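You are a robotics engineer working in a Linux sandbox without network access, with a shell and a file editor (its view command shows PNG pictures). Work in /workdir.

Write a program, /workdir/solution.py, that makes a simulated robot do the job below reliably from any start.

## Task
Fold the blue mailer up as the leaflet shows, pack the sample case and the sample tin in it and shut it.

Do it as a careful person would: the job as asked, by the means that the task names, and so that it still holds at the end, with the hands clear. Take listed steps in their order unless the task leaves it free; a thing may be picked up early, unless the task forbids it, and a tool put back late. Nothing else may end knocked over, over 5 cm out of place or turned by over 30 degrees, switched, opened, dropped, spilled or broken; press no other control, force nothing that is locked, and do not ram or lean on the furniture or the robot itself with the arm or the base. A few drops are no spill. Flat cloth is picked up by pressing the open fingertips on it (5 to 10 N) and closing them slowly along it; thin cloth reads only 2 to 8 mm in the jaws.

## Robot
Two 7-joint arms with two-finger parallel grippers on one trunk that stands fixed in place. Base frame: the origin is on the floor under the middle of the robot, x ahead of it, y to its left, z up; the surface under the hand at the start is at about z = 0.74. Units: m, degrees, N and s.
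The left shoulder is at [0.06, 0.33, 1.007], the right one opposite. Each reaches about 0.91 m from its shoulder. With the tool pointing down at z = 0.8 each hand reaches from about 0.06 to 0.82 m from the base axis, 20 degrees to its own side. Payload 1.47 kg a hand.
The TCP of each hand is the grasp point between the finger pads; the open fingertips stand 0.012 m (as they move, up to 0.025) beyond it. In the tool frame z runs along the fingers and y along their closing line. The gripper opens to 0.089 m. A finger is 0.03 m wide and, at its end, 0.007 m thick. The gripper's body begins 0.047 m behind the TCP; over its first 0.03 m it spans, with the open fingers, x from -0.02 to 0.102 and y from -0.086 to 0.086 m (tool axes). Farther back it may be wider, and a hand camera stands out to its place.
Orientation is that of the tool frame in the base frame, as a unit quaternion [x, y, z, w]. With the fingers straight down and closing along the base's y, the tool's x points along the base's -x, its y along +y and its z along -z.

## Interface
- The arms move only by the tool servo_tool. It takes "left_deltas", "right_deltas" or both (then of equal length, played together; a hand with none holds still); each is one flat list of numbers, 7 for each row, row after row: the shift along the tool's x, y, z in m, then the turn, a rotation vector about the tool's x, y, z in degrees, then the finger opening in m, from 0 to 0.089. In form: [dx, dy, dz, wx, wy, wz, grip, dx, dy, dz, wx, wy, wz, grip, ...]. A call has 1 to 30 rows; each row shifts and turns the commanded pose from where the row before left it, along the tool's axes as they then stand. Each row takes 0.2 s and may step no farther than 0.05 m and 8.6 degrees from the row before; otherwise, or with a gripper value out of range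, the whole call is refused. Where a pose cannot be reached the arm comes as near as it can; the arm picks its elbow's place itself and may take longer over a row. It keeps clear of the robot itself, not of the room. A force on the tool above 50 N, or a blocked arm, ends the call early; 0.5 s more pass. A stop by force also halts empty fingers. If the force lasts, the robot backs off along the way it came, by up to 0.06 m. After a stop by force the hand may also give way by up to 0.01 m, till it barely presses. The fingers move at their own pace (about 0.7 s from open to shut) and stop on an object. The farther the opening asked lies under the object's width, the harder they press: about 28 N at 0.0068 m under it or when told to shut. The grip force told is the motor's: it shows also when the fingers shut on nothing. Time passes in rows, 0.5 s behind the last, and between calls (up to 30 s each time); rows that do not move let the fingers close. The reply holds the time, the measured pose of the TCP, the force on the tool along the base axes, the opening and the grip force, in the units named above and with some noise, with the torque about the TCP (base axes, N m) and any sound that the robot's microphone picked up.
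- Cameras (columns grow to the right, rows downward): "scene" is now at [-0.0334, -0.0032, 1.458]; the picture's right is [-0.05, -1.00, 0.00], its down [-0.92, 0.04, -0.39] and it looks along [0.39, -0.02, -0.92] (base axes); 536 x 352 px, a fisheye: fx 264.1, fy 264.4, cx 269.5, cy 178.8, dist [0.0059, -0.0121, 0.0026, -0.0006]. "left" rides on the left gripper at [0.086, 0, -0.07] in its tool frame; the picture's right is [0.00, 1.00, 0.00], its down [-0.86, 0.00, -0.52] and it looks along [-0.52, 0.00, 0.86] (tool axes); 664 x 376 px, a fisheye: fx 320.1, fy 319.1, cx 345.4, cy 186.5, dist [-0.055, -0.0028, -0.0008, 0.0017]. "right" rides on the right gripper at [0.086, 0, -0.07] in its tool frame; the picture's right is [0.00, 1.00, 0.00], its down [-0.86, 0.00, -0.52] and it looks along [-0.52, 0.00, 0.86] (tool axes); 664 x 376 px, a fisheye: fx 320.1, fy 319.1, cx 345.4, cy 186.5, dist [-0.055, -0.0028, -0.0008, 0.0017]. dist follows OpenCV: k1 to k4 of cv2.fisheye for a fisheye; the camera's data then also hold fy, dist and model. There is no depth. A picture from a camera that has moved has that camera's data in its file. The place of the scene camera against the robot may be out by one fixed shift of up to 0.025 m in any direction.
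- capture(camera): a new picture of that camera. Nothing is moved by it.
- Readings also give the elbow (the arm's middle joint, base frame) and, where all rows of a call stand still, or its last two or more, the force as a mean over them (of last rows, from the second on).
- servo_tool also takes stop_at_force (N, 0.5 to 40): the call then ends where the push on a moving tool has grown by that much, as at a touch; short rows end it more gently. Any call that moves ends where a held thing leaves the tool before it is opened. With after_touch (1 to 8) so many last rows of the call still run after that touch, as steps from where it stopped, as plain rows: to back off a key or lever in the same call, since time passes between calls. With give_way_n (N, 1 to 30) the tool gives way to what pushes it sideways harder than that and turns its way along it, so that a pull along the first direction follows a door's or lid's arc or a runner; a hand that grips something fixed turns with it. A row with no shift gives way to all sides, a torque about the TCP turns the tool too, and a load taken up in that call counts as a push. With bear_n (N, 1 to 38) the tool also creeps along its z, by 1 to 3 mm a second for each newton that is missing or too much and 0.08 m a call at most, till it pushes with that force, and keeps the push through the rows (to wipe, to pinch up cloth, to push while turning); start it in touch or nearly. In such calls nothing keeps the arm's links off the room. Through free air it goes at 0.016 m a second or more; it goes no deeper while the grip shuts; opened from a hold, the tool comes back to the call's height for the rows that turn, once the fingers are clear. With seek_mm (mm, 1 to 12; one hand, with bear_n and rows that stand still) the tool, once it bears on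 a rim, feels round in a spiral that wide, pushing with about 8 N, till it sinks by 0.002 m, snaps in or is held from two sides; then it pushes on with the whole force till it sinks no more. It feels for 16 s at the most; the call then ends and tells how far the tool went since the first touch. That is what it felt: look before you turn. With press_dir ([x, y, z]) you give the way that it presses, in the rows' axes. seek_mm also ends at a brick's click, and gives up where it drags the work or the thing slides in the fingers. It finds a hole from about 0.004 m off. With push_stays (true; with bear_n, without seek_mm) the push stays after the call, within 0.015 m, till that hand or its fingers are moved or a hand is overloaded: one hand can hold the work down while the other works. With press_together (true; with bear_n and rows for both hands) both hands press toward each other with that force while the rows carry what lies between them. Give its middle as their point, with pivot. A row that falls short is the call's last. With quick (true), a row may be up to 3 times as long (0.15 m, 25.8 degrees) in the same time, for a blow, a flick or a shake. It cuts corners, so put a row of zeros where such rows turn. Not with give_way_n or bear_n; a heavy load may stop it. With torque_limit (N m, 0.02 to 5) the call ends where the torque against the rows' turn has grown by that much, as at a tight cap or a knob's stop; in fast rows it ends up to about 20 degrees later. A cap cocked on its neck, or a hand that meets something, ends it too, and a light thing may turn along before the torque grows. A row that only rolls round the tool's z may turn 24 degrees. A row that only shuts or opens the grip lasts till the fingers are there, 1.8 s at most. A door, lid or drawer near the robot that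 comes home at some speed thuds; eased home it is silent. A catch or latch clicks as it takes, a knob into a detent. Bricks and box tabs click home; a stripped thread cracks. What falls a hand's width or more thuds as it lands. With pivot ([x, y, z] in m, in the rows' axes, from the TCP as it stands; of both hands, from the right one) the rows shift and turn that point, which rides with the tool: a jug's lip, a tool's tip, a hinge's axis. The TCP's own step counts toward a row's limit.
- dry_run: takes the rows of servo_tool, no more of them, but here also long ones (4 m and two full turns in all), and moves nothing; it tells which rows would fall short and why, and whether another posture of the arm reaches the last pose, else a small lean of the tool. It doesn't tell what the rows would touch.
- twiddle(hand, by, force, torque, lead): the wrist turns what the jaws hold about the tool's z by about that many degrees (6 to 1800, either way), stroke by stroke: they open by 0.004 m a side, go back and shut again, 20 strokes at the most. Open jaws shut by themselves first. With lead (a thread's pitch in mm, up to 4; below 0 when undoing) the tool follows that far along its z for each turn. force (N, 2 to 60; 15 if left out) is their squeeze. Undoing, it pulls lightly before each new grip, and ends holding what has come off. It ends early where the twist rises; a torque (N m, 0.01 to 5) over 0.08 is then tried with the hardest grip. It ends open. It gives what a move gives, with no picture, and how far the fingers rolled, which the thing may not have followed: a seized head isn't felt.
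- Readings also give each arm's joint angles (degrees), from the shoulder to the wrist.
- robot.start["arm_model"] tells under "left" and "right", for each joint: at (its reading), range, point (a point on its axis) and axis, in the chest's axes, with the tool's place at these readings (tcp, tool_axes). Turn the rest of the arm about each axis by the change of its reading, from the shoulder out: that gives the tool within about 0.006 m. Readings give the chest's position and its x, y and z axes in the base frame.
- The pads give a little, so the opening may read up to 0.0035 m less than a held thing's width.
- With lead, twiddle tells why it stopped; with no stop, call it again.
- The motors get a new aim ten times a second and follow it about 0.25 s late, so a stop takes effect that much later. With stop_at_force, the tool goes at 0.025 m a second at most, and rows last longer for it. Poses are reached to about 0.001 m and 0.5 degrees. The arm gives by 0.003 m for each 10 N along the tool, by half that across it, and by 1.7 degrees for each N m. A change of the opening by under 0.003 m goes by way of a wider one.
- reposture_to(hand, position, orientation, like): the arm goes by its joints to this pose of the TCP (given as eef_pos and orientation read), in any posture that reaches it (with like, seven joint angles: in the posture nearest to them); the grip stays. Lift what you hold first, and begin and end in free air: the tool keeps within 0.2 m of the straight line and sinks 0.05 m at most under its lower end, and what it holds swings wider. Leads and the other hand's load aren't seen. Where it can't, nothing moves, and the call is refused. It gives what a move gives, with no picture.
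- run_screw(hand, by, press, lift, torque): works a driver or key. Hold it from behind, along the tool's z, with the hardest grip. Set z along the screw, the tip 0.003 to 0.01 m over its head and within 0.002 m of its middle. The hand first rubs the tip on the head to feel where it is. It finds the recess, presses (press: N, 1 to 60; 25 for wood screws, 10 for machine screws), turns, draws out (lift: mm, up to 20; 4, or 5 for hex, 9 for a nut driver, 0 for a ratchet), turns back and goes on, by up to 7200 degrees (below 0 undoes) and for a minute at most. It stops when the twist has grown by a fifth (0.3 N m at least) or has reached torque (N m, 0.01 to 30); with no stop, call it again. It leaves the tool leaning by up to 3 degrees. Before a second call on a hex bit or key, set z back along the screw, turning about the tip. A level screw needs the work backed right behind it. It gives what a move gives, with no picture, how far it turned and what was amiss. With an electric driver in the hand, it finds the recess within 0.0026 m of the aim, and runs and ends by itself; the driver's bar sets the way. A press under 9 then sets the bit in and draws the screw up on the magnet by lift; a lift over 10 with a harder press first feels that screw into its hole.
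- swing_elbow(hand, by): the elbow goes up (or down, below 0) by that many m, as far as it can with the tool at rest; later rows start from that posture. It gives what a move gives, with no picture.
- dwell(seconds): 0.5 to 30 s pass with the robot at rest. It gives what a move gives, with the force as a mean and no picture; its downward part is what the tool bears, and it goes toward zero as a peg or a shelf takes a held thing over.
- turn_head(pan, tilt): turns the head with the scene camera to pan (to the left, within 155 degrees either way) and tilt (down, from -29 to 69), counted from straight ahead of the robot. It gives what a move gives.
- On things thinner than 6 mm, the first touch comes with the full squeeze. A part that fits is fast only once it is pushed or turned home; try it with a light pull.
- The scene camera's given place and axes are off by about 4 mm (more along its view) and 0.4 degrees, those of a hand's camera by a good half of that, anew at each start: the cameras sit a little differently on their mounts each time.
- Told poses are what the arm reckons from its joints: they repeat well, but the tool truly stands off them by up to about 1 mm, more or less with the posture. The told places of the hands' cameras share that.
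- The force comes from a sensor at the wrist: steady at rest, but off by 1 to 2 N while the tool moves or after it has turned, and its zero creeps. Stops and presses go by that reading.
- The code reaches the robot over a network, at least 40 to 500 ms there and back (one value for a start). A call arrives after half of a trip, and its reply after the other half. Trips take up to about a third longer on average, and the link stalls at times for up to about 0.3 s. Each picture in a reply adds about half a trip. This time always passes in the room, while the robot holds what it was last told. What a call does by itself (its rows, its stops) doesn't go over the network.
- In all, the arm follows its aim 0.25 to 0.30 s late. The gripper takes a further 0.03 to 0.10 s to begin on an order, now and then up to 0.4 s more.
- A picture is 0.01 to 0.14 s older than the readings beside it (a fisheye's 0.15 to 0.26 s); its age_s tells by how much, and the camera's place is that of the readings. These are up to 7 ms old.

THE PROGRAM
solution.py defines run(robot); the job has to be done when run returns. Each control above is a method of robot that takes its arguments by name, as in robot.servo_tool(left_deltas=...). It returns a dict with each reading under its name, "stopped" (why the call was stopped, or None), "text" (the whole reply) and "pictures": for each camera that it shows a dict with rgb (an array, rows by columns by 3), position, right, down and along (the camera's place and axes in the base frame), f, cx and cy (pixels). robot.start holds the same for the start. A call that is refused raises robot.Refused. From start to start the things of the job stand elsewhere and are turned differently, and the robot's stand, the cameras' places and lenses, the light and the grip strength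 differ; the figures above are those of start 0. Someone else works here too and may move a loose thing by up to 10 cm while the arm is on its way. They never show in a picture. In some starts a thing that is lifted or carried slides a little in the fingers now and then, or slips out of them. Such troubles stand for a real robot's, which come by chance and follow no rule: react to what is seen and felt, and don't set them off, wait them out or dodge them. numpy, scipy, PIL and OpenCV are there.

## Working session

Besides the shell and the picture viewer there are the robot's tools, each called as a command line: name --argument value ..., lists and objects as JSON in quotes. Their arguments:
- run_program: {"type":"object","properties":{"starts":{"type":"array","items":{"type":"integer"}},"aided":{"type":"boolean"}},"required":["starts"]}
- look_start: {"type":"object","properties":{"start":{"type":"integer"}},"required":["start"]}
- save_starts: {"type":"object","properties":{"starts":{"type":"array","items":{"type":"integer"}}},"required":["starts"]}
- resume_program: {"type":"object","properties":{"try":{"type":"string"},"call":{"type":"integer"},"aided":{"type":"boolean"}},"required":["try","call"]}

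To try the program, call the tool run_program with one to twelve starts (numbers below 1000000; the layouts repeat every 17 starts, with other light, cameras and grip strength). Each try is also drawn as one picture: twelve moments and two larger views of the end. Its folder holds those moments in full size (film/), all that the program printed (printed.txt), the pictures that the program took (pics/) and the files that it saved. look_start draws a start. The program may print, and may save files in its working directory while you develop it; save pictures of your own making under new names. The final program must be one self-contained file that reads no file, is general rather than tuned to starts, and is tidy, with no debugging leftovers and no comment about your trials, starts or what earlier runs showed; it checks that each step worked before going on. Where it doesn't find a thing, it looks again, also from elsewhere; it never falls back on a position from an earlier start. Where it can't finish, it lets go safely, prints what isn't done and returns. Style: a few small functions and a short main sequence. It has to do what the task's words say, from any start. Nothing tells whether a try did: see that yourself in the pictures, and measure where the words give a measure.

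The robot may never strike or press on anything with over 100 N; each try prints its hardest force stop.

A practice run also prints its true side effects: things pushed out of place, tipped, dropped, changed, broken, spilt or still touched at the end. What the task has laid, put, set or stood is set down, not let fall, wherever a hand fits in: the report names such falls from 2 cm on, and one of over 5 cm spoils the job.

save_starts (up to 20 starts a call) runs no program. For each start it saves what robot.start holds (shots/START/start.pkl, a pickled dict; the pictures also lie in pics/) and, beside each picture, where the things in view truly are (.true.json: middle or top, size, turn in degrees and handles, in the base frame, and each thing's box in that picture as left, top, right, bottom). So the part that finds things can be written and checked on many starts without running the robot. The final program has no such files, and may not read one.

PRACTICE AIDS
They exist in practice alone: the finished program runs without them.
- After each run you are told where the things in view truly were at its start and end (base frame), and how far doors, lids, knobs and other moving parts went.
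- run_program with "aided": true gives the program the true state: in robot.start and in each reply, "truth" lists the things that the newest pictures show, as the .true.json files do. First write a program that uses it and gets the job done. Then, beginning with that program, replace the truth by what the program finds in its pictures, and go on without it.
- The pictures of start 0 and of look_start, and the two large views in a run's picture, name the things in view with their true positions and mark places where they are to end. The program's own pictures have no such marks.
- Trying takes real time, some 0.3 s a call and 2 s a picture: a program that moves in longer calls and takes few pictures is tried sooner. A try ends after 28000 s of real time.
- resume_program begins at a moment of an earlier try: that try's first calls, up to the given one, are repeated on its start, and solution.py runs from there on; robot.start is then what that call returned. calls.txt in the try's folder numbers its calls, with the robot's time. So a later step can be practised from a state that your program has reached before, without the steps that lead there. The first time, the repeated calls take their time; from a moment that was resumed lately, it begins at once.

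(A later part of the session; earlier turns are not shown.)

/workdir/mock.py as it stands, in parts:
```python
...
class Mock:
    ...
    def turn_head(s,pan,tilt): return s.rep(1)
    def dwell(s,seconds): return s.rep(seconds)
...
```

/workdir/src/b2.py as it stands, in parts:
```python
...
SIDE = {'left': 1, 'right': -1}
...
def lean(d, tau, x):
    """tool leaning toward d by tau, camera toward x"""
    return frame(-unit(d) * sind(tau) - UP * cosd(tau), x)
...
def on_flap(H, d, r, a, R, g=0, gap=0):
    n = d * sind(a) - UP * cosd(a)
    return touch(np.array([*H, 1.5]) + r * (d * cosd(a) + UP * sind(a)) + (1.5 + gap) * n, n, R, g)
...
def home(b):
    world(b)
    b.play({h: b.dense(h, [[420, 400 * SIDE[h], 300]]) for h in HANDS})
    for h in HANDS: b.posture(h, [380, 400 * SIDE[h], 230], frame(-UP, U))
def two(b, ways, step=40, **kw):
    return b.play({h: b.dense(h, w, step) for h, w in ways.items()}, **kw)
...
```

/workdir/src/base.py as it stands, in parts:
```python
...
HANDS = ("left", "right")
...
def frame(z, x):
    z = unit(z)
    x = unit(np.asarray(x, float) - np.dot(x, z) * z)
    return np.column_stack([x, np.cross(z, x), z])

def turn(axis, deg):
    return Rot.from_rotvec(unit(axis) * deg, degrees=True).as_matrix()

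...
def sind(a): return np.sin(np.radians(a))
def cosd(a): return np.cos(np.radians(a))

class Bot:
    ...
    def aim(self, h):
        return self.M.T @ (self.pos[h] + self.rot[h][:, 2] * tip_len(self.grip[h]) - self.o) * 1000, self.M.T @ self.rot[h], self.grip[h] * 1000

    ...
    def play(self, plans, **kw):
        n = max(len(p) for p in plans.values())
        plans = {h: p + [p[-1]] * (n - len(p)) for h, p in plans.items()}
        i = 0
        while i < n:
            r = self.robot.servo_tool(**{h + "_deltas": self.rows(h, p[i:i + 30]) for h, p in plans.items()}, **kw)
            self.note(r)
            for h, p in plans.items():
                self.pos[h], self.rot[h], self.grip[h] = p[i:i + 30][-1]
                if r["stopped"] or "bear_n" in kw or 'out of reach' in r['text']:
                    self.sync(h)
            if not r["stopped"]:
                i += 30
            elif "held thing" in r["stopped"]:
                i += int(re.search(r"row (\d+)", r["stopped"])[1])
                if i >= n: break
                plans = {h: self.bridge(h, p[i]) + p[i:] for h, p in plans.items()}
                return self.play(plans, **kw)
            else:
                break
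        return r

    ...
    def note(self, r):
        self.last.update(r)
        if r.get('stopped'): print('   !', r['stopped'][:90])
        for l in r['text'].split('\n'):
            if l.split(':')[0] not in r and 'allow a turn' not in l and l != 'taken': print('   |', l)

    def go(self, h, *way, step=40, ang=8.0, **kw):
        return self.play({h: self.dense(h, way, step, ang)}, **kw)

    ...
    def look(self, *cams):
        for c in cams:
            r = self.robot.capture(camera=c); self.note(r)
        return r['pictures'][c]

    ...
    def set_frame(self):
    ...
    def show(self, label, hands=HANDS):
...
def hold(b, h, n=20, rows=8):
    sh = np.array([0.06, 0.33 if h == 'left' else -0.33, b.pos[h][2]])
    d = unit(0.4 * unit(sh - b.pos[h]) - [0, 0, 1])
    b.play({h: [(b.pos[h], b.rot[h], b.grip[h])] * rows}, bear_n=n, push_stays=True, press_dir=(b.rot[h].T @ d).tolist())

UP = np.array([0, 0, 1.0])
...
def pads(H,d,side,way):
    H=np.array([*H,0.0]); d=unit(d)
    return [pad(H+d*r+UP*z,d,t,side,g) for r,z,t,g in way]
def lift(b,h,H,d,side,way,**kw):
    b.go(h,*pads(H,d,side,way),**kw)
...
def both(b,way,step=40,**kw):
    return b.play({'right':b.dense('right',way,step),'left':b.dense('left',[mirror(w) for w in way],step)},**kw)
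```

```bash
cd /workdir
python3 - <<'E'
s=open('src/base.py').read()
s=s.replace("""            self.note(r)
            for h, p in plans.items():
                self.pos""","""            self.note(r)
            if r["stopped"]: self.note(self.robot.dwell(seconds=0.5))
            for h, p in plans.items():
                self.pos""")
open('src/base.py','w').write(s)
E
cat >> src/b2.py <<'E'
def unhold(b, h, z=60):
    p, R, g = b.aim(h)
    b.go(h, (p + 2 * UP, R, min(89, g + 9)), p + z * UP)
def nick_wings(b):
    L=52.8; F=lambda *w,**k: both(b,pads([82.2,180],U,V,w),**k)
    F((L+6,60,4,70),(L+6,6,4,70)); F((L+6,-2,4,70),(L-4,-2,4,70),step=3); b.show('edge')
    F(*[(L*cosd(a)-4,L*sind(a)-1,4,70) for a in np.arange(3,46,3)]); b.show('arc')
    F((L+10,35,4,70),(L+10,75,4,70),step=10); b.show('released')
E
cat > src/e10.py <<'E'
def drag(b, name, P, R, g, z, D, n=8):
    b.set_frame(); P=np.array(P,float)
    b.go('right', (P+50*UP,R,g), P+(z+3)*UP)
    b.go('right', *[P+(z+3)*UP]*5, bear_n=n, press_dir=(R.T@-UP).tolist()); b.show(name)
    p=b.aim('right')[0]
    for d,a in D:
        p,S,_=b.aim('right')
        b.go('right', (p+d,turn(UP,a)@S), step=5, ang=3, bear_n=n, press_dir=(R.T@-UP).tolist()); b.show('   moved')
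    unhold(b,'right')
def backwall(b):
    nick_wings(b); b.set_frame()
    two(b,{'left':[([-60,-26,110], lean(-V,35,-V), 50)], 'right':pads([82.2,180],U,V,[(110,60,45,89)])})
    b.go('left',[10,-26,60],[10,-26,14]); hold(b,'left',24); b.set_frame()
    lift(b,'right',[82.2,180],U,V,[(60,6,45,89)]); lift(b,'right',[82.2,180],U,V,[(36,6,45,89)],step=5); b.show('scoop')
    def fork(a):
        E=np.array([118,54,1.5])+turn(U,a)@[0,126,4.5]
        R=lean(U,45+a/8,V); R=turn(R[:,2],-min(a*.75,90))@R
        g=89-a/4
        n=R[:,1]*np.sign(lean(U,45,V)[2,1])
        return E+n*g/2,R,g
    for a0 in range(0,120,30):
        b.go('right',*[fork(a) for a in range(a0+5,a0+31,5)]); b.show('fork %d'%(a0+30))
    b.look('scene','right'); b.note(b.robot.dwell(seconds=2))
    b.go('right',*[fork(a) for a in range(110,69,-10)]); p=b.aim('right')[0]; b.go('right',p+[70,0,10]); b.show('released')
    R=lean([cosd(25),sind(25),0],60,V)
    S=lambda a,u=78,gap=0: on_flap([u,54],V,46,a,R,0,gap)
    b.go('right',S(68,190,8),S(68,78,8)); b.show('behind')
    b.go('right',*[S(a) for a in range(75,121,5)]); b.show('120')
    b.go('right',*[S(a) for a in range(125,151,5)]); b.show('150')
    b.look('scene','right'); b.note(b.robot.dwell(seconds=5)); b.show('held')
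    b.go('right',*[S(a) for a in range(140,79,-10)],S(80,200,8)); b.show('released')
def run(robot):
    b = Bot(robot); robot.turn_head(pan=0, tilt=52)
    home(b); b.look('scene'); b.set_frame()
    if b.o[0]>0.5:
        D=[([-30,0,0],0),([0,30,0],0)]
        drag(b,'vert closed',[0,0,0],lean(U,0,V),0,3,D)
        drag(b,'vert open',[0,0,0],lean(U,0,V),80,3,[([30,0,0],0),([0,-30,0],0)])
        drag(b,'xlean',[0,0,0],lean(-V,25,V),80,9,D)
        drag(b,'slot',[86.5+15*cosd(40)*-1,0,0],lean(U,40,-U),49,13,[([30,0,0],0),([-30,0,0],0),([0,0,0],20),([0,-30,0],0)],5)
    else:
        backwall(b)
E
cat src/base.py src/b2.py src/e10.py > solution.py; timeout 500 python3 mock.py 8 11 | cut -c1-150 | head -30
```

```text
mock ok 8 28 calls 64 s
MOCK call 9 run:306 backwall:275 nick_wings:263 <lambda>:261 both:220 short 0 hands 15 table 11
mock ok 11 31 calls 76 s
```

run_program --starts '[8,11]' --aided true

```text
start 8: the program ran to its end; ended at 69 s after 28 calls; force stops 0; side effects: none; picture: runs/015_start8/film.png
truly, at the start (base frame, m): blue mailer middle [0.517, -0.091, 0.741], turned -92.0 degrees; sample case middle [0.544, -0.394, 0.749], turned -86.0 degrees; blue mailer inside top [0.521, -0.091, 0.743], turned -92.0 degrees; sample tin middle [0.657, 0.201, 0.749], turned -97.0 degrees; blue mailer right front ear middle [0.429, -0.201, 0.741], turned to -0.0 degrees (shut 90.0, open 0.0); blue mailer right inner wall middle [0.51, -0.285, 0.741], turned to 0.0 degrees (shut 90.0, open 0.0); blue mailer right wall top middle [0.511, -0.25, 0.741], turned to 0.0 degrees (shut 90.0, open 0.0); blue mailer right outer wall middle [0.512, -0.215, 0.741], turned to -0.0 degrees (shut 90.0, open 0.0); blue mailer front wall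 middle [0.432, -0.087, 0.741], turned to 0.0 degrees (shut 90.0, open 0.0); blue mailer right back ear middle [0.597, -0.208, 0.741], turned to 0.0 degrees (shut 90.0, open 0.0); blue mailer back wall middle [0.603, -0.094, 0.741], turned to -0.0 degrees (shut 90.0, open 0.0)
truly, at the end (base frame, m): blue mailer middle [0.52, -0.074, 0.741], turned -91.0 degrees; sample case middle [0.544, -0.394, 0.749], turned -86.0 degrees; blue mailer inside top [0.524, -0.074, 0.743], turned -91.0 degrees; sample tin middle [0.657, 0.201, 0.749], turned -97.0 degrees; blue mailer right outer wall middle [0.519, -0.199, 0.742], turned to 0.0 degrees (shut 90.0, open 0.0); blue mailer right front ear middle [0.435, -0.187, 0.742], turned to 0.0 degrees (shut 90.0, open 0.0); blue mailer right wall top middle [0.518, -0.234, 0.742], turned to -0.0 degrees (shut 90.0, open 0.0); blue mailer right back ear middle [0.603, -0.188, 0.742], turned to 0.0 degrees (shut 90.0, open 0.0); blue mailer front wall middle [0.435, -0.073, 0.742], turned to 0.2 degrees (shut 90.0, open 0.0); blue mailer right inner wall middle [0.518, -0.268, 0.742], turned to -0.0 degrees (shut 90.0, open 0.0); blue mailer back wall middle [0.606, -0.075, 0.741], turned to -0.0 degrees (shut 90.0, open 0.0); blue mailer right lid wing middle [0.689, -0.181, 0.742], turned to 0.2 degrees (shut 90.0, open 0.0); blue mailer lid middle [0.69, -0.075, 0.742], turned to 0.0 degrees (shut 90.0, open 0.0); blue mailer left front ear middle [0.437, 0.041, 0.742], turned to 0.0 degrees (shut 90.0, open 0.0); blue mailer left outer wall middle [0.521, 0.051, 0.741], turned to -0.0 degrees (shut 90.0, open 0.0); blue mailer left back ear middle [0.605, 0.039, 0.742], turned to 0.1 degrees (shut 90.0, open 0.0)
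truly, parts that move: blue mailer right front ear turns from 90 (shut) to 0 (open) degrees: -0 at the start, -0 to -0 on the way, 0 at the end; blue mailer right inner wall turns from 90 (shut) to 0 (open) degrees: 0 at the start, 0 to 0 on the way, -0 at the end; blue mailer right wall top turns from 90 (shut) to 0 (open) degrees: 0 at the start, 0 to 0 on the way, -0 at the end; blue mailer right outer wall turns from 90 (shut) to 0 (open) degrees: -0 at the start, -0 to 0.2 on the way, 0 at the end; blue mailer front wall turns from 90 (shut) to 0 (open) degrees: 0 at the start, 0 to 0.2 on the way, 0.2 at the end; blue mailer right back ear turns from 90 (shut) to 0 (open) degrees: 0 at the start, 0 to 0 on the way, 0 at the end; blue mailer back wall turns from 90 (shut) to 0 (open) degrees: -0 at the start, -0 to -0 on the way, -0 at the end; blue mailer left inner wall turns from 90 (shut) to 0 (open) degrees: 0 at the start, 0 to 0 on the way, 0 at the end

start 11: the program ran to its end; ended at 82 s after 31 calls; force stops 0; side effects: sample mailer is still touched; picture: runs/015_start11/film.png
truly, at the start (base frame, m): blue mailer middle [0.451, -0.105, 0.741], turned -95.0 degrees; sample case middle [0.595, -0.343, 0.749], turned 97.0 degrees; blue mailer inside top [0.455, -0.105, 0.743], turned -95.0 degrees; sample tin middle [0.409, 0.274, 0.749], turned -132.0 degrees; blue mailer left inner wall middle [0.467, 0.088, 0.741], turned to 0.0 degrees (shut 90.0, open 0.0); blue mailer left wall top middle [0.464, 0.054, 0.741], turned to 0.0 degrees (shut 90.0, open 0.0); blue mailer left outer wall middle [0.461, 0.02, 0.741], turned to -0.0 degrees (shut 90.0, open 0.0); blue mailer right outer wall middle [0.441, -0.23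, 0.741], turned to -0.0 degrees (shut 90.0, open 0.0); blue mailer right front ear middle [0.358, -0.211, 0.741], turned to -0.0 degrees (shut 90.0, open 0.0); blue mailer left front ear middle [0.377, 0.015, 0.741], turned to -0.0 degrees (shut 90.0, open 0.0); blue mailer right wall top middle [0.438, -0.264, 0.741], turned to 0.0 degrees (shut 90.0, open 0.0); blue mailer right inner wall middle [0.435, -0.298, 0.741], turned to 0.0 degrees (shut 90.0, open 0.0); blue mailer left back ear middle [0.544, 0.001, 0.741], turned to 0.0 degrees (shut 90.0, open 0.0); blue mailer right back ear middle [0.526, -0.225, 0.741], turned to 0.0 degrees (shut 90.0, open 0.0); blue mailer front wall middle [0.366, -0.098, 0.741], turned to 0.0 degrees (shut 90.0, open 0.0); blue mailer back wall middle [0.537, -0.112, 0.741], turned to -0.0 degrees (shut 90.0, open 0.0)
truly, at the end (base frame, m): blue mailer middle [0.45, -0.105, 0.741], turned -95.0 degrees; sample case middle [0.595, -0.343, 0.749], turned 97.0 degrees; blue mailer inside top [0.454, -0.105, 0.743], turned -95.0 degrees; sample tin middle [0.409, 0.274, 0.749], turned -132.0 degrees; blue mailer front wall middle [0.365, -0.098, 0.742], turned to 0.3 degrees (shut 90.0, open 0.0); blue mailer right inner wall middle [0.434, -0.298, 0.742], turned to -0.0 degrees (shut 90.0, open 0.0); blue mailer right front ear middle [0.357, -0.211, 0.742], turned to 0.0 degrees (shut 90.0, open 0.0); blue mailer right back ear middle [0.524, -0.225, 0.742], turned to 0.0 degrees (shut 90.0, open 0.0); blue mailer right outer wall middle [0.44, -0.229, 0.742], turned to 0.0 degrees (shut 90.0, open 0.0); blue mailer right wall top middle [0.437, -0.264, 0.742], turned to -0.0 degrees (shut 90.0, open 0.0); blue mailer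 back wall middle [0.535, -0.112, 0.742], turned to 0.7 degrees (shut 90.0, open 0.0); blue mailer left front ear middle [0.376, 0.016, 0.742], turned to 0.0 degrees (shut 90.0, open 0.0); blue mailer left outer wall middle [0.46, 0.02, 0.742], turned to 0.0 degrees (shut 90.0, open 0.0); blue mailer right lid wing middle [0.611, -0.222, 0.75], turned to 20.9 degrees (shut 90.0, open 0.0); blue mailer left back ear middle [0.543, 0.002, 0.742], turned to 0.0 degrees (shut 90.0, open 0.0); blue mailer left wall top middle [0.463, 0.055, 0.742], turned to -0.0 degrees (shut 90.0, open 0.0)
truly, parts that move: blue mailer left inner wall turns from 90 (shut) to 0 (open) degrees: 0 at the start, 0 to 0 on the way, -0 at the end; blue mailer left wall top turns from 90 (shut) to 0 (open) degrees: 0 at the start, 0 to 0 on the way, -0 at the end; blue mailer left outer wall turns from 90 (shut) to 0 (open) degrees: -0 at the start, -0 to -0 on the way, 0 at the end; blue mailer right outer wall turns from 90 (shut) to 0 (open) degrees: -0 at the start, -0 to -0 on the way, 0 at the end; blue mailer right front ear turns from 90 (shut) to 0 (open) degrees: -0 at the start, -0 to -0 on the way, 0 at the end; blue mailer left front ear turns from 90 (shut) to 0 (open) degrees: -0 at the start, -0 to -0 on the way, 0 at the end; blue mailer right wall top turns from 90 (shut) to 0 (open) degrees: 0 at the start, 0 to 0 on the way, -0 at the end; blue mailer right inner wall turns from 90 (shut) to 0 (open) degrees: 0 at the start, 0 to 0 on the way, -0 at the end
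```

```bash
cd /workdir; cat runs/015_start8/log.txt; echo; cat runs/015_start11/log.txt
```

```text
vert closed t28 R 0,0,3 F2,-3,9 g0 | -1,1,1 -92.0  
   moved t30 R -29,0,3 F4,-1,8 g0 | -15,1,1 -93.0  
   moved t32 R -31,29,3 F0,-4,7 g0 | -17,11,1 -93.0  
vert open t38 R 0,1,3 F1,-4,8 g81 | 0,0,1 -93.0  
   moved t40 R 27,2,3 F-3,-1,8 g81 | 11,-0,1 -91.0  
   moved t42 R 30,-25,2 F0,3,8 g81 | 12,-22,1 -92.0  
xlean t47 R -1,-4,9 F0,-2,8 g81 | 1,0,1 -91.0  
   moved t49 R -28,-3,9 F3,0,7 g81 | -13,2,1 -92.0  
   moved t51 R -31,24,7 F0,-3,7 g82 | -16,25,1 -92.0  
slot t59 R 76,1,10 F-0,-1,6 g49 | 0,0,1 -92.0  
   moved t61 R 103,2,11 F-3,-0,7 g49 | 27,-5,1 -89.0  
   moved t63 R 78,3,12 F3,0,8 g50 | 5,1,1 -91.0  
   moved t66 R 75,-0,12 F-0,-1,6 g49 | 5,-2,1 -89.0  
   moved t68 R 77,-27,12 F0,3,5 g50 | 5,-11,1 -91.0  

edge t28 L -101,183,3 F-4,-2,5 g71 R 100,182,3 F5,-1,4 g72 | 0,-0,1 -95.0  
arc t32 L -85,183,40 F-4,-1,2 g70 R 86,181,39 F5,-1,2 g72 | 0,-0,1 -95.0  llw=43 rlw=43
released t34 L -111,182,78 F0,-0,0 g70 R 111,180,78 F0,-0,-0 g70 | 0,-1,2 -95.0  llw=17 rlw=17
scoop t48 L 9,-24,11 F-2,1,26 g52 R 87,182,37 F0,-0,-0 g89 | 0,-0,1 -95.0  rlw=21
fork 30 t50 L 9,-24,11 F-2,0,27 g52 R 95,146,97 F1,1,-1 g82 | 0,-0,1 -95.0  bw=12 l=8 rlw=46
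fork 60 t53 L 9,-24,11 F-2,1,26 g52 R 103,88,134 F0,-0,0 g74 | 0,-0,1 -95.0  bw=1 rlw=21
fork 90 t55 L 9,-24,11 F-2,1,27 g52 R 111,20,138 F-0,-0,-0 g66 | 0,-0,1 -95.0  bw=1 rlw=21
fork 120 t57 L 9,-24,11 F-2,0,27 g52 R 119,-41,109 F0,-0,0 g58 | 0,-0,1 -95.0  bw=1
released t65 L 9,-24,11 F-2,0,27 g52 R 175,65,149 F0,-0,-0 g72 | 0,-0,1 -95.0  bw=1 rlw=21
behind t69 L 9,-24,11 F-2,1,27 g52 R 79,97,34 F0,-0,-0 g0 | 0,-0,1 -95.0  bw=1 l=-1 rlw=21
120 t71 L 9,-24,11 F-2,1,26 g52 R 79,44,49 F-0,-0,-0 g0 | 0,-0,1 -95.0  bw=1 l=-1 rlw=21
150 t73 L 9,-24,11 F-2,0,26 g52 R 79,21,33 F-0,-0,-0 g0 | 0,-0,1 -95.0  bw=1 rlw=21
held t79 L 9,-24,11 F-2,0,26 g52 R 79,21,34 F0,-0,-0 g0 | 0,-0,1 -95.0  bw=1 rlw=21
released t82 L 9,-24,11 F-2,0,27 g52 R 200,87,43 F-0,-0,-0 g0 | 0,-0,1 -95.0  bw=1 rlw=21
```

```bash
cd /workdir
cat runs/015_start11/calls.txt | cut -c1-60 | sed -n '12,20p'
python3 - <<'E'
s=open('src/e10.py').read()
s=s.replace("[(36,6,45,89)],step=5","[(36,6,45,89),(8,5,45,89)],step=5").replace("np.array([118,54,1.5])+turn(U,a)@[0,126,4.5]","np.array([89,54,1.5])+turn(U,a)@[0,126,3.5]")
a=s.index("        D=[([-30");b=s.index("    else:")
s=s[:a]+"""        for pair,da in ((0,-45),(2,-50),(4,-25),(4,40)):
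            b.look('scene'); b.set_frame()
            carry(b,GRIPS[pair],da,[0.56,-0.03])
"""+s[b:]
s=s.replace("def run(","""GRIPS=[(((139.5+15,54+6.5),(.8,.6)),((-139.5-15,-54-6.5),(-.8,-.6)),U),
       (((139.5+15,-54-6.5),(.8,-.6)),((-139.5-15,54+6.5),(-.8,.6)),U),
       (((77+15,214+6.5),(.7,.7)),((-139.5-15,-54-6.5),(-.7,-.7)),U),
       (((-77-15,214+6.5),(-.7,.7)),((139.5+15,-54-6.5),(.7,-.7)),U),
       (((35,278+6.5),(0,1)),((35,-116.5-6.5),(0,-1)),U)]
def carry(b,grip,da,to):
    ends=sorted(grip[:2],key=lambda e:-(b.M[1,:2]@e[0]))
    mid=np.array([0,40,0]); T=b.M.T@(np.array([*to,.74])-b.o)*1000-mid
    P={}
    for h,(p,n) in zip(HANDS,ends):
        x=U*np.sign((b.M@turn(UP,da/2)@U)@[1,-.4*SIDE[h],0])
        P[h]=lambda t,out,z,p=p,n=n,x=x:(mid+T*t+turn(UP,da*t)@(np.array([*p,z])+out*np.array([*n,0])-mid),frame(-UP,turn(UP,da*t)@x),0)
    go=lambda *w,**k: two(b,{h:[P[h](*a) for a in w] for h in HANDS},**k)
    go((0,16,60),(0,16,8)); go((0,16,-1.5),(0,-3,-1.5),step=4); b.show('gripped')
    go(*[(t,-3,-1.5) for t in np.linspace(0,1,20)]); b.show('carried %d'%da)
    go((1,6,-1.5),(1,6,8),step=5); go((1,6,60))
    b.o=b.o+b.M@(mid+T-turn(UP,da)@mid)/1000; b.M=b.M@turn(UP,da); b.show('want %.1f'%np.degrees(np.arctan2(b.M[1,0],b.M[0,0])))
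def run(""")
s=s.replace("((0,-45),(2,-50),(4,-25),(4,40))","((0,-40),(2,-35),(4,-25),(4,40))").replace("[0.56,-0.03]","[0.56,-0.07]")
open('src/e10.py','w').write(s)
s=open('mock.py').read()
s=s.replace("<.764","<.7645")
open('mock.py','w').write(s)
E
cat src/base.py src/b2.py src/e10.py > solution.py; timeout 500 python3 mock.py 8 11 | cut -c1-150 | head -30
```

```text
12 42.1 s servo_tool
13 44.4 s servo_tool
14 45.5 s servo_tool
15 47.9 s servo_tool
16 50.3 s servo_tool
17 52.6 s servo_tool
18 54.9 s servo_tool
19 57.3 s servo_tool
20 57.4 s capture
mock ok 8 30 calls 70 s
MOCK call 9 run:321 backwall:275 nick_wings:263 <lambda>:261 both:220 short 0 hands 15 table 11
MOCK call 19 run:321 backwall:286 go:149 short 0 hands 19 table 14
MOCK call 23 run:321 backwall:288 go:149 short 0 hands 19 table 14
mock ok 11 31 calls 77 s
```

run_program --starts '[8,11]' --aided true

```text
start 8: the program ran to its end; ended at 76 s after 30 calls; force stops 0; side effects: none; picture: runs/016_start8/film.png
truly, at the start (base frame, m): blue mailer middle [0.517, -0.091, 0.741], turned -92.0 degrees; sample case middle [0.544, -0.394, 0.749], turned -86.0 degrees; blue mailer inside top [0.521, -0.091, 0.743], turned -92.0 degrees; sample tin middle [0.657, 0.201, 0.749], turned -97.0 degrees; blue mailer right front ear middle [0.429, -0.201, 0.741], turned to -0.0 degrees (shut 90.0, open 0.0); blue mailer right inner wall middle [0.51, -0.285, 0.741], turned to 0.0 degrees (shut 90.0, open 0.0); blue mailer right wall top middle [0.511, -0.25, 0.741], turned to 0.0 degrees (shut 90.0, open 0.0); blue mailer right outer wall middle [0.512, -0.215, 0.741], turned to -0.0 degrees (shut 90.0, open 0.0); blue mailer front wall middle [0.432, -0.087, 0.741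], turned to 0.0 degrees (shut 90.0, open 0.0); blue mailer right back ear middle [0.597, -0.208, 0.741], turned to 0.0 degrees (shut 90.0, open 0.0); blue mailer back wall middle [0.603, -0.094, 0.741], turned to -0.0 degrees (shut 90.0, open 0.0)
truly, at the end (base frame, m): blue mailer middle [0.542, -0.035, 0.742], turned -152.0 degrees; sample case middle [0.544, -0.394, 0.749], turned -86.0 degrees; blue mailer inside top [0.543, -0.039, 0.743], turned -152.0 degrees; sample tin middle [0.657, 0.201, 0.749], turned -97.0 degrees; blue mailer tuck flap middle [0.657, -0.257, 0.742], turned to -0.0 degrees (shut 90.0, open 0.0); blue mailer front wall middle [0.502, 0.04, 0.742], turned to -0.0 degrees (shut 90.0, open 0.0); blue mailer right front ear middle [0.402, -0.014, 0.742], turned to 0.1 degrees (shut 90.0, open 0.0); blue mailer lid middle [0.62, -0.185, 0.742], turned to 0.0 degrees (shut 90.0, open 0.0); blue mailer right lid wing middle [0.527, -0.234, 0.742], turned to 0.0 degrees (shut 90.0, open 0.0); blue mailer left front ear middle [0.603, 0.092, 0.742], turned to 0.2 degrees (shut 90.0, open 0.0); blue mailer right outer wall middle [0.431, -0.093, 0.742], turned to 0.0 degrees (shut 90.0, open 0.0); blue mailer right wall top middle [0.4, -0.109, 0.742], turned to 0.0 degrees (shut 90.0, open 0.0); blue mailer left lid wing middle [0.713, -0.137, 0.742], turned to 0.0 degrees (shut 90.0, open 0.0); blue mailer left outer wall middle [0.652, 0.023, 0.742], turned to 0.0 degrees (shut 90.0, open 0.0); blue mailer right inner wall middle [0.37, -0.125, 0.742], turned to 0.0 degrees (shut 90.0, open 0.0); blue mailer back wall middle [0.581, -0.111, 0.741], turned to 0.0 degrees (shut 90.0, open 0.0)
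truly, parts that move: blue mailer right front ear turns from 90 (shut) to 0 (open) degrees: -0 at the start, -0 to 0.1 on the way, 0.1 at the end; blue mailer right inner wall turns from 90 (shut) to 0 (open) degrees: 0 at the start, 0 to 0 on the way, 0 at the end; blue mailer right wall top turns from 90 (shut) to 0 (open) degrees: 0 at the start, 0 to 0 on the way, 0 at the end; blue mailer right outer wall turns from 90 (shut) to 0 (open) degrees: -0 at the start, -0 to 0.1 on the way, 0 at the end; blue mailer front wall turns from 90 (shut) to 0 (open) degrees: 0 at the start, 0 to 0 on the way, -0 at the end; blue mailer right back ear turns from 90 (shut) to 0 (open) degrees: 0 at the start, 0 to 0 on the way, 0 at the end; blue mailer back wall turns from 90 (shut) to 0 (open) degrees: -0 at the start, -0 to -0 on the way, 0 at the end; blue mailer left inner wall turns from 90 (shut) to 0 (open) degrees: 0 at the start, 0 to 0 on the way, 0 at the end

start 11: the program ran to its end; ended at 80 s after 31 calls; force stops 0; side effects: sample mailer is still touched; picture: runs/016_start11/film.png
truly, at the start (base frame, m): blue mailer middle [0.451, -0.105, 0.741], turned -95.0 degrees; sample case middle [0.595, -0.343, 0.749], turned 97.0 degrees; blue mailer inside top [0.455, -0.105, 0.743], turned -95.0 degrees; sample tin middle [0.409, 0.274, 0.749], turned -132.0 degrees; blue mailer left inner wall middle [0.467, 0.088, 0.741], turned to 0.0 degrees (shut 90.0, open 0.0); blue mailer left wall top middle [0.464, 0.054, 0.741], turned to 0.0 degrees (shut 90.0, open 0.0); blue mailer left outer wall middle [0.461, 0.02, 0.741], turned to -0.0 degrees (shut 90.0, open 0.0); blue mailer right outer wall middle [0.441, -0.23, 0.741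], turned to -0.0 degrees (shut 90.0, open 0.0); blue mailer right front ear middle [0.358, -0.211, 0.741], turned to -0.0 degrees (shut 90.0, open 0.0); blue mailer left front ear middle [0.377, 0.015, 0.741], turned to -0.0 degrees (shut 90.0, open 0.0); blue mailer right wall top middle [0.438, -0.264, 0.741], turned to 0.0 degrees (shut 90.0, open 0.0); blue mailer right inner wall middle [0.435, -0.298, 0.741], turned to 0.0 degrees (shut 90.0, open 0.0); blue mailer left back ear middle [0.544, 0.001, 0.741], turned to 0.0 degrees (shut 90.0, open 0.0); blue mailer right back ear middle [0.526, -0.225, 0.741], turned to 0.0 degrees (shut 90.0, open 0.0); blue mailer front wall middle [0.366, -0.098, 0.741], turned to 0.0 degrees (shut 90.0, open 0.0); blue mailer back wall middle [0.537, -0.112, 0.741], turned to -0.0 degrees (shut 90.0, open 0.0)
truly, at the end (base frame, m): blue mailer middle [0.449, -0.106, 0.741], turned -95.0 degrees; sample case middle [0.595, -0.343, 0.749], turned 97.0 degrees; blue mailer inside top [0.453, -0.106, 0.743], turned -95.0 degrees; sample tin middle [0.409, 0.274, 0.749], turned -132.0 degrees; blue mailer front wall middle [0.364, -0.098, 0.742], turned to 1.3 degrees (shut 90.0, open 0.0); blue mailer back wall middle [0.509, -0.111, 0.772], turned to 78.1 degrees (shut 90.0, open 0.0); blue mailer right back ear middle [0.499, -0.225, 0.771], turned to -1.1 degrees (shut 90.0, open 0.0); blue mailer right inner wall middle [0.431, -0.299, 0.742], turned to -0.0 degrees (shut 90.0, open 0.0); blue mailer right front ear middle [0.355, -0.211, 0.742], turned to 0.0 degrees (shut 90.0, open 0.0); blue mailer right outer wall middle [0.437, -0.23, 0.742], turned to 0.0 degrees (shut 90.0, open 0.0); blue mailer right wall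 top middle [0.434, -0.265, 0.742], turned to -0.0 degrees (shut 90.0, open 0.0); blue mailer right lid wing middle [0.516, -0.216, 0.855], turned to 19.1 degrees (shut 90.0, open 0.0); blue mailer left front ear middle [0.376, 0.015, 0.742], turned to 0.0 degrees (shut 90.0, open 0.0); blue mailer left outer wall middle [0.461, 0.019, 0.742], turned to 0.1 degrees (shut 90.0, open 0.0); blue mailer lid middle [0.533, -0.114, 0.853], turned to -7.0 degrees (shut 90.0, open 0.0); blue mailer left back ear middle [0.52, 0.002, 0.771], turned to -1.1 degrees (shut 90.0, open 0.0)
truly, parts that move: blue mailer left inner wall turns from 90 (shut) to 0 (open) degrees: 0 at the start, 0 to 0 on the way, -0 at the end; blue mailer left wall top turns from 90 (shut) to 0 (open) degrees: 0 at the start, 0 to 0 on the way, -0 at the end; blue mailer left outer wall turns from 90 (shut) to 0 (open) degrees: -0 at the start, -0 to 0.2 on the way, 0.1 at the end; blue mailer right outer wall turns from 90 (shut) to 0 (open) degrees: -0 at the start, -0 to 0.1 on the way, 0 at the end; blue mailer right front ear turns from 90 (shut) to 0 (open) degrees: -0 at the start, -0 to 0.1 on the way, 0 at the end; blue mailer left front ear turns from 90 (shut) to 0 (open) degrees: -0 at the start, -0 to 0.1 on the way, 0 at the end; blue mailer right wall top turns from 90 (shut) to 0 (open) degrees: 0 at the start, 0 to 0 on the way, -0 at the end; blue mailer right inner wall turns from 90 (shut) to 0 (open) degrees: 0 at the start, 0 to 0 on the way, -0 at the end
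```

```bash
cd /workdir; cat runs/016_start8/log.txt; echo; cat runs/016_start11/log.txt
```

```text
gripped t30 L -156,-59,0 F-4,-3,7 g0 R 156,61,-0 F5,3,3 g0 | -1,2,2 -93.0  
carried -40 t35 L -206,66,0 F1,3,-0 g0 R 110,-41,-0 F6,1,5 g0 | -48,13,2 -133.0  
want -132.3 t38 L -162,-64,60 F1,6,-3 g0 R 160,64,59 F0,0,0 g0 | -1,1,2 -133.0  
gripped t43 L -159,-61,0 F-4,0,2 g0 R 94,223,-0 F6,4,5 g0 | -4,1,2 -133.0  
carried -35 t48 L -188,43,-0 F-5,3,-1 g0 R 179,137,-0 F4,4,5 g0 | -25,8,2 -167.0  
want -167.8 t51 L -161,-66,61 F-3,6,-3 g0 R 96,226,60 F-0,-0,-1 g0 | -4,-0,2 -167.0  
gripped t56 L 33,-123,0 F-2,-0,4 g0 R 35,286,0 F-1,5,3 g0 | -1,0,2 -167.0  
carried -25 t61 L -35,-122,0 F-1,0,4 g0 R 137,248,-0 F0,6,5 g0 | -13,3,2 168.0  
want 167.5 t64 L 34,-130,60 F-5,4,-3 g0 R 34,292,59 F0,-0,0 g0 | -0,-1,2 168.0  
gripped t68 L 32,-124,0 F-4,-1,3 g0 R 33,285,-0 F0,5,6 g0 | -1,-0,2 168.0  
carried 40 t72 L 128,-65,-0 F-4,-3,3 g0 R -130,252,-0 F-0,5,5 g0 | 25,10,2 -153.0  
want -152.0 t76 L 33,-129,59 F-1,6,-4 g0 R 35,291,59 F0,-0,0 g0 | -1,1,2 -152.0  

edge t28 L -100,183,3 F-3,-0,4 g71 R 101,182,3 F5,0,2 g72 | 0,-0,1 -95.0  
arc t32 L -85,183,40 F-4,-2,2 g71 R 85,181,40 F5,-1,2 g71 | 0,-0,1 -95.0  llw=43 rlw=43
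released t34 L -111,182,78 F0,-0,0 g70 R 111,181,78 F0,-0,-0 g70 | 0,-1,2 -95.0  llw=17 rlw=17
scoop t48 L 9,-24,11 F-2,1,26 g52 R 59,180,38 F2,-1,-1 g89 | -0,-0,1 -95.0  bw=2 rlw=39
fork 30 t50 L 9,-24,11 F-2,1,27 g52 R 64,146,96 F1,0,-2 g82 | -0,-0,3 -95.0 1 bw=25 fw=2 l=7 rlw=36
fork 60 t52 L 9,-24,11 F-2,0,27 g52 R 74,88,134 F1,1,-1 g76 | -0,-0,2 -95.0  bw=56 fw=1 l=7 rlw=34
fork 90 t54 L 9,-24,11 F-2,1,27 g52 R 83,21,139 F1,1,-1 g67 | -0,-0,1 -95.0  bw=87 fw=1 l=6 rlw=28
fork 120 t57 L 9,-24,11 F-2,1,26 g52 R 90,-41,109 F0,1,2 g59 | -0,-0,1 -95.0  bw=119 fw=1 llw=17 l=6 rlw=26
released t64 L 9,-24,11 F-1,1,26 g52 R 145,66,148 F0,-0,0 g72 | -0,-0,1 -95.0  bw=62 fw=1 l=1 rlw=19
behind t67 L 9,-24,11 F-1,1,26 g52 R 78,95,35 F0,-0,-0 g0 | -0,-0,1 -95.0  bw=62 fw=1 l=1 rlw=19
120 t70 L 9,-24,11 F-1,1,26 g52 R 78,46,50 F1,2,-0 g0 | -0,-0,1 -95.0  bw=116 fw=1 llw=17 rlw=19
150 t72 L 9,-25,11 F-2,-0,26 g52 R 78,27,39 F-1,10,9 g0 | 1,-1,1 -95.0  bw=137 fw=1 llw=17 l=-17 rbe=-4 rlw=19
held t77 L 9,-25,11 F-2,-1,27 g52 R 78,26,38 F-0,8,8 g0 | 1,-1,1 -95.0  bw=139 fw=1 llw=17 l=-20 rbe=-8 rlw=19
released t80 L 9,-25,11 F-2,-1,28 g52 R 200,87,43 F-0,-0,-0 g0 | 1,-1,1 -95.0  bw=78 fw=1 lbe=-1 l=-7 rbe=-1 rlw=19
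```

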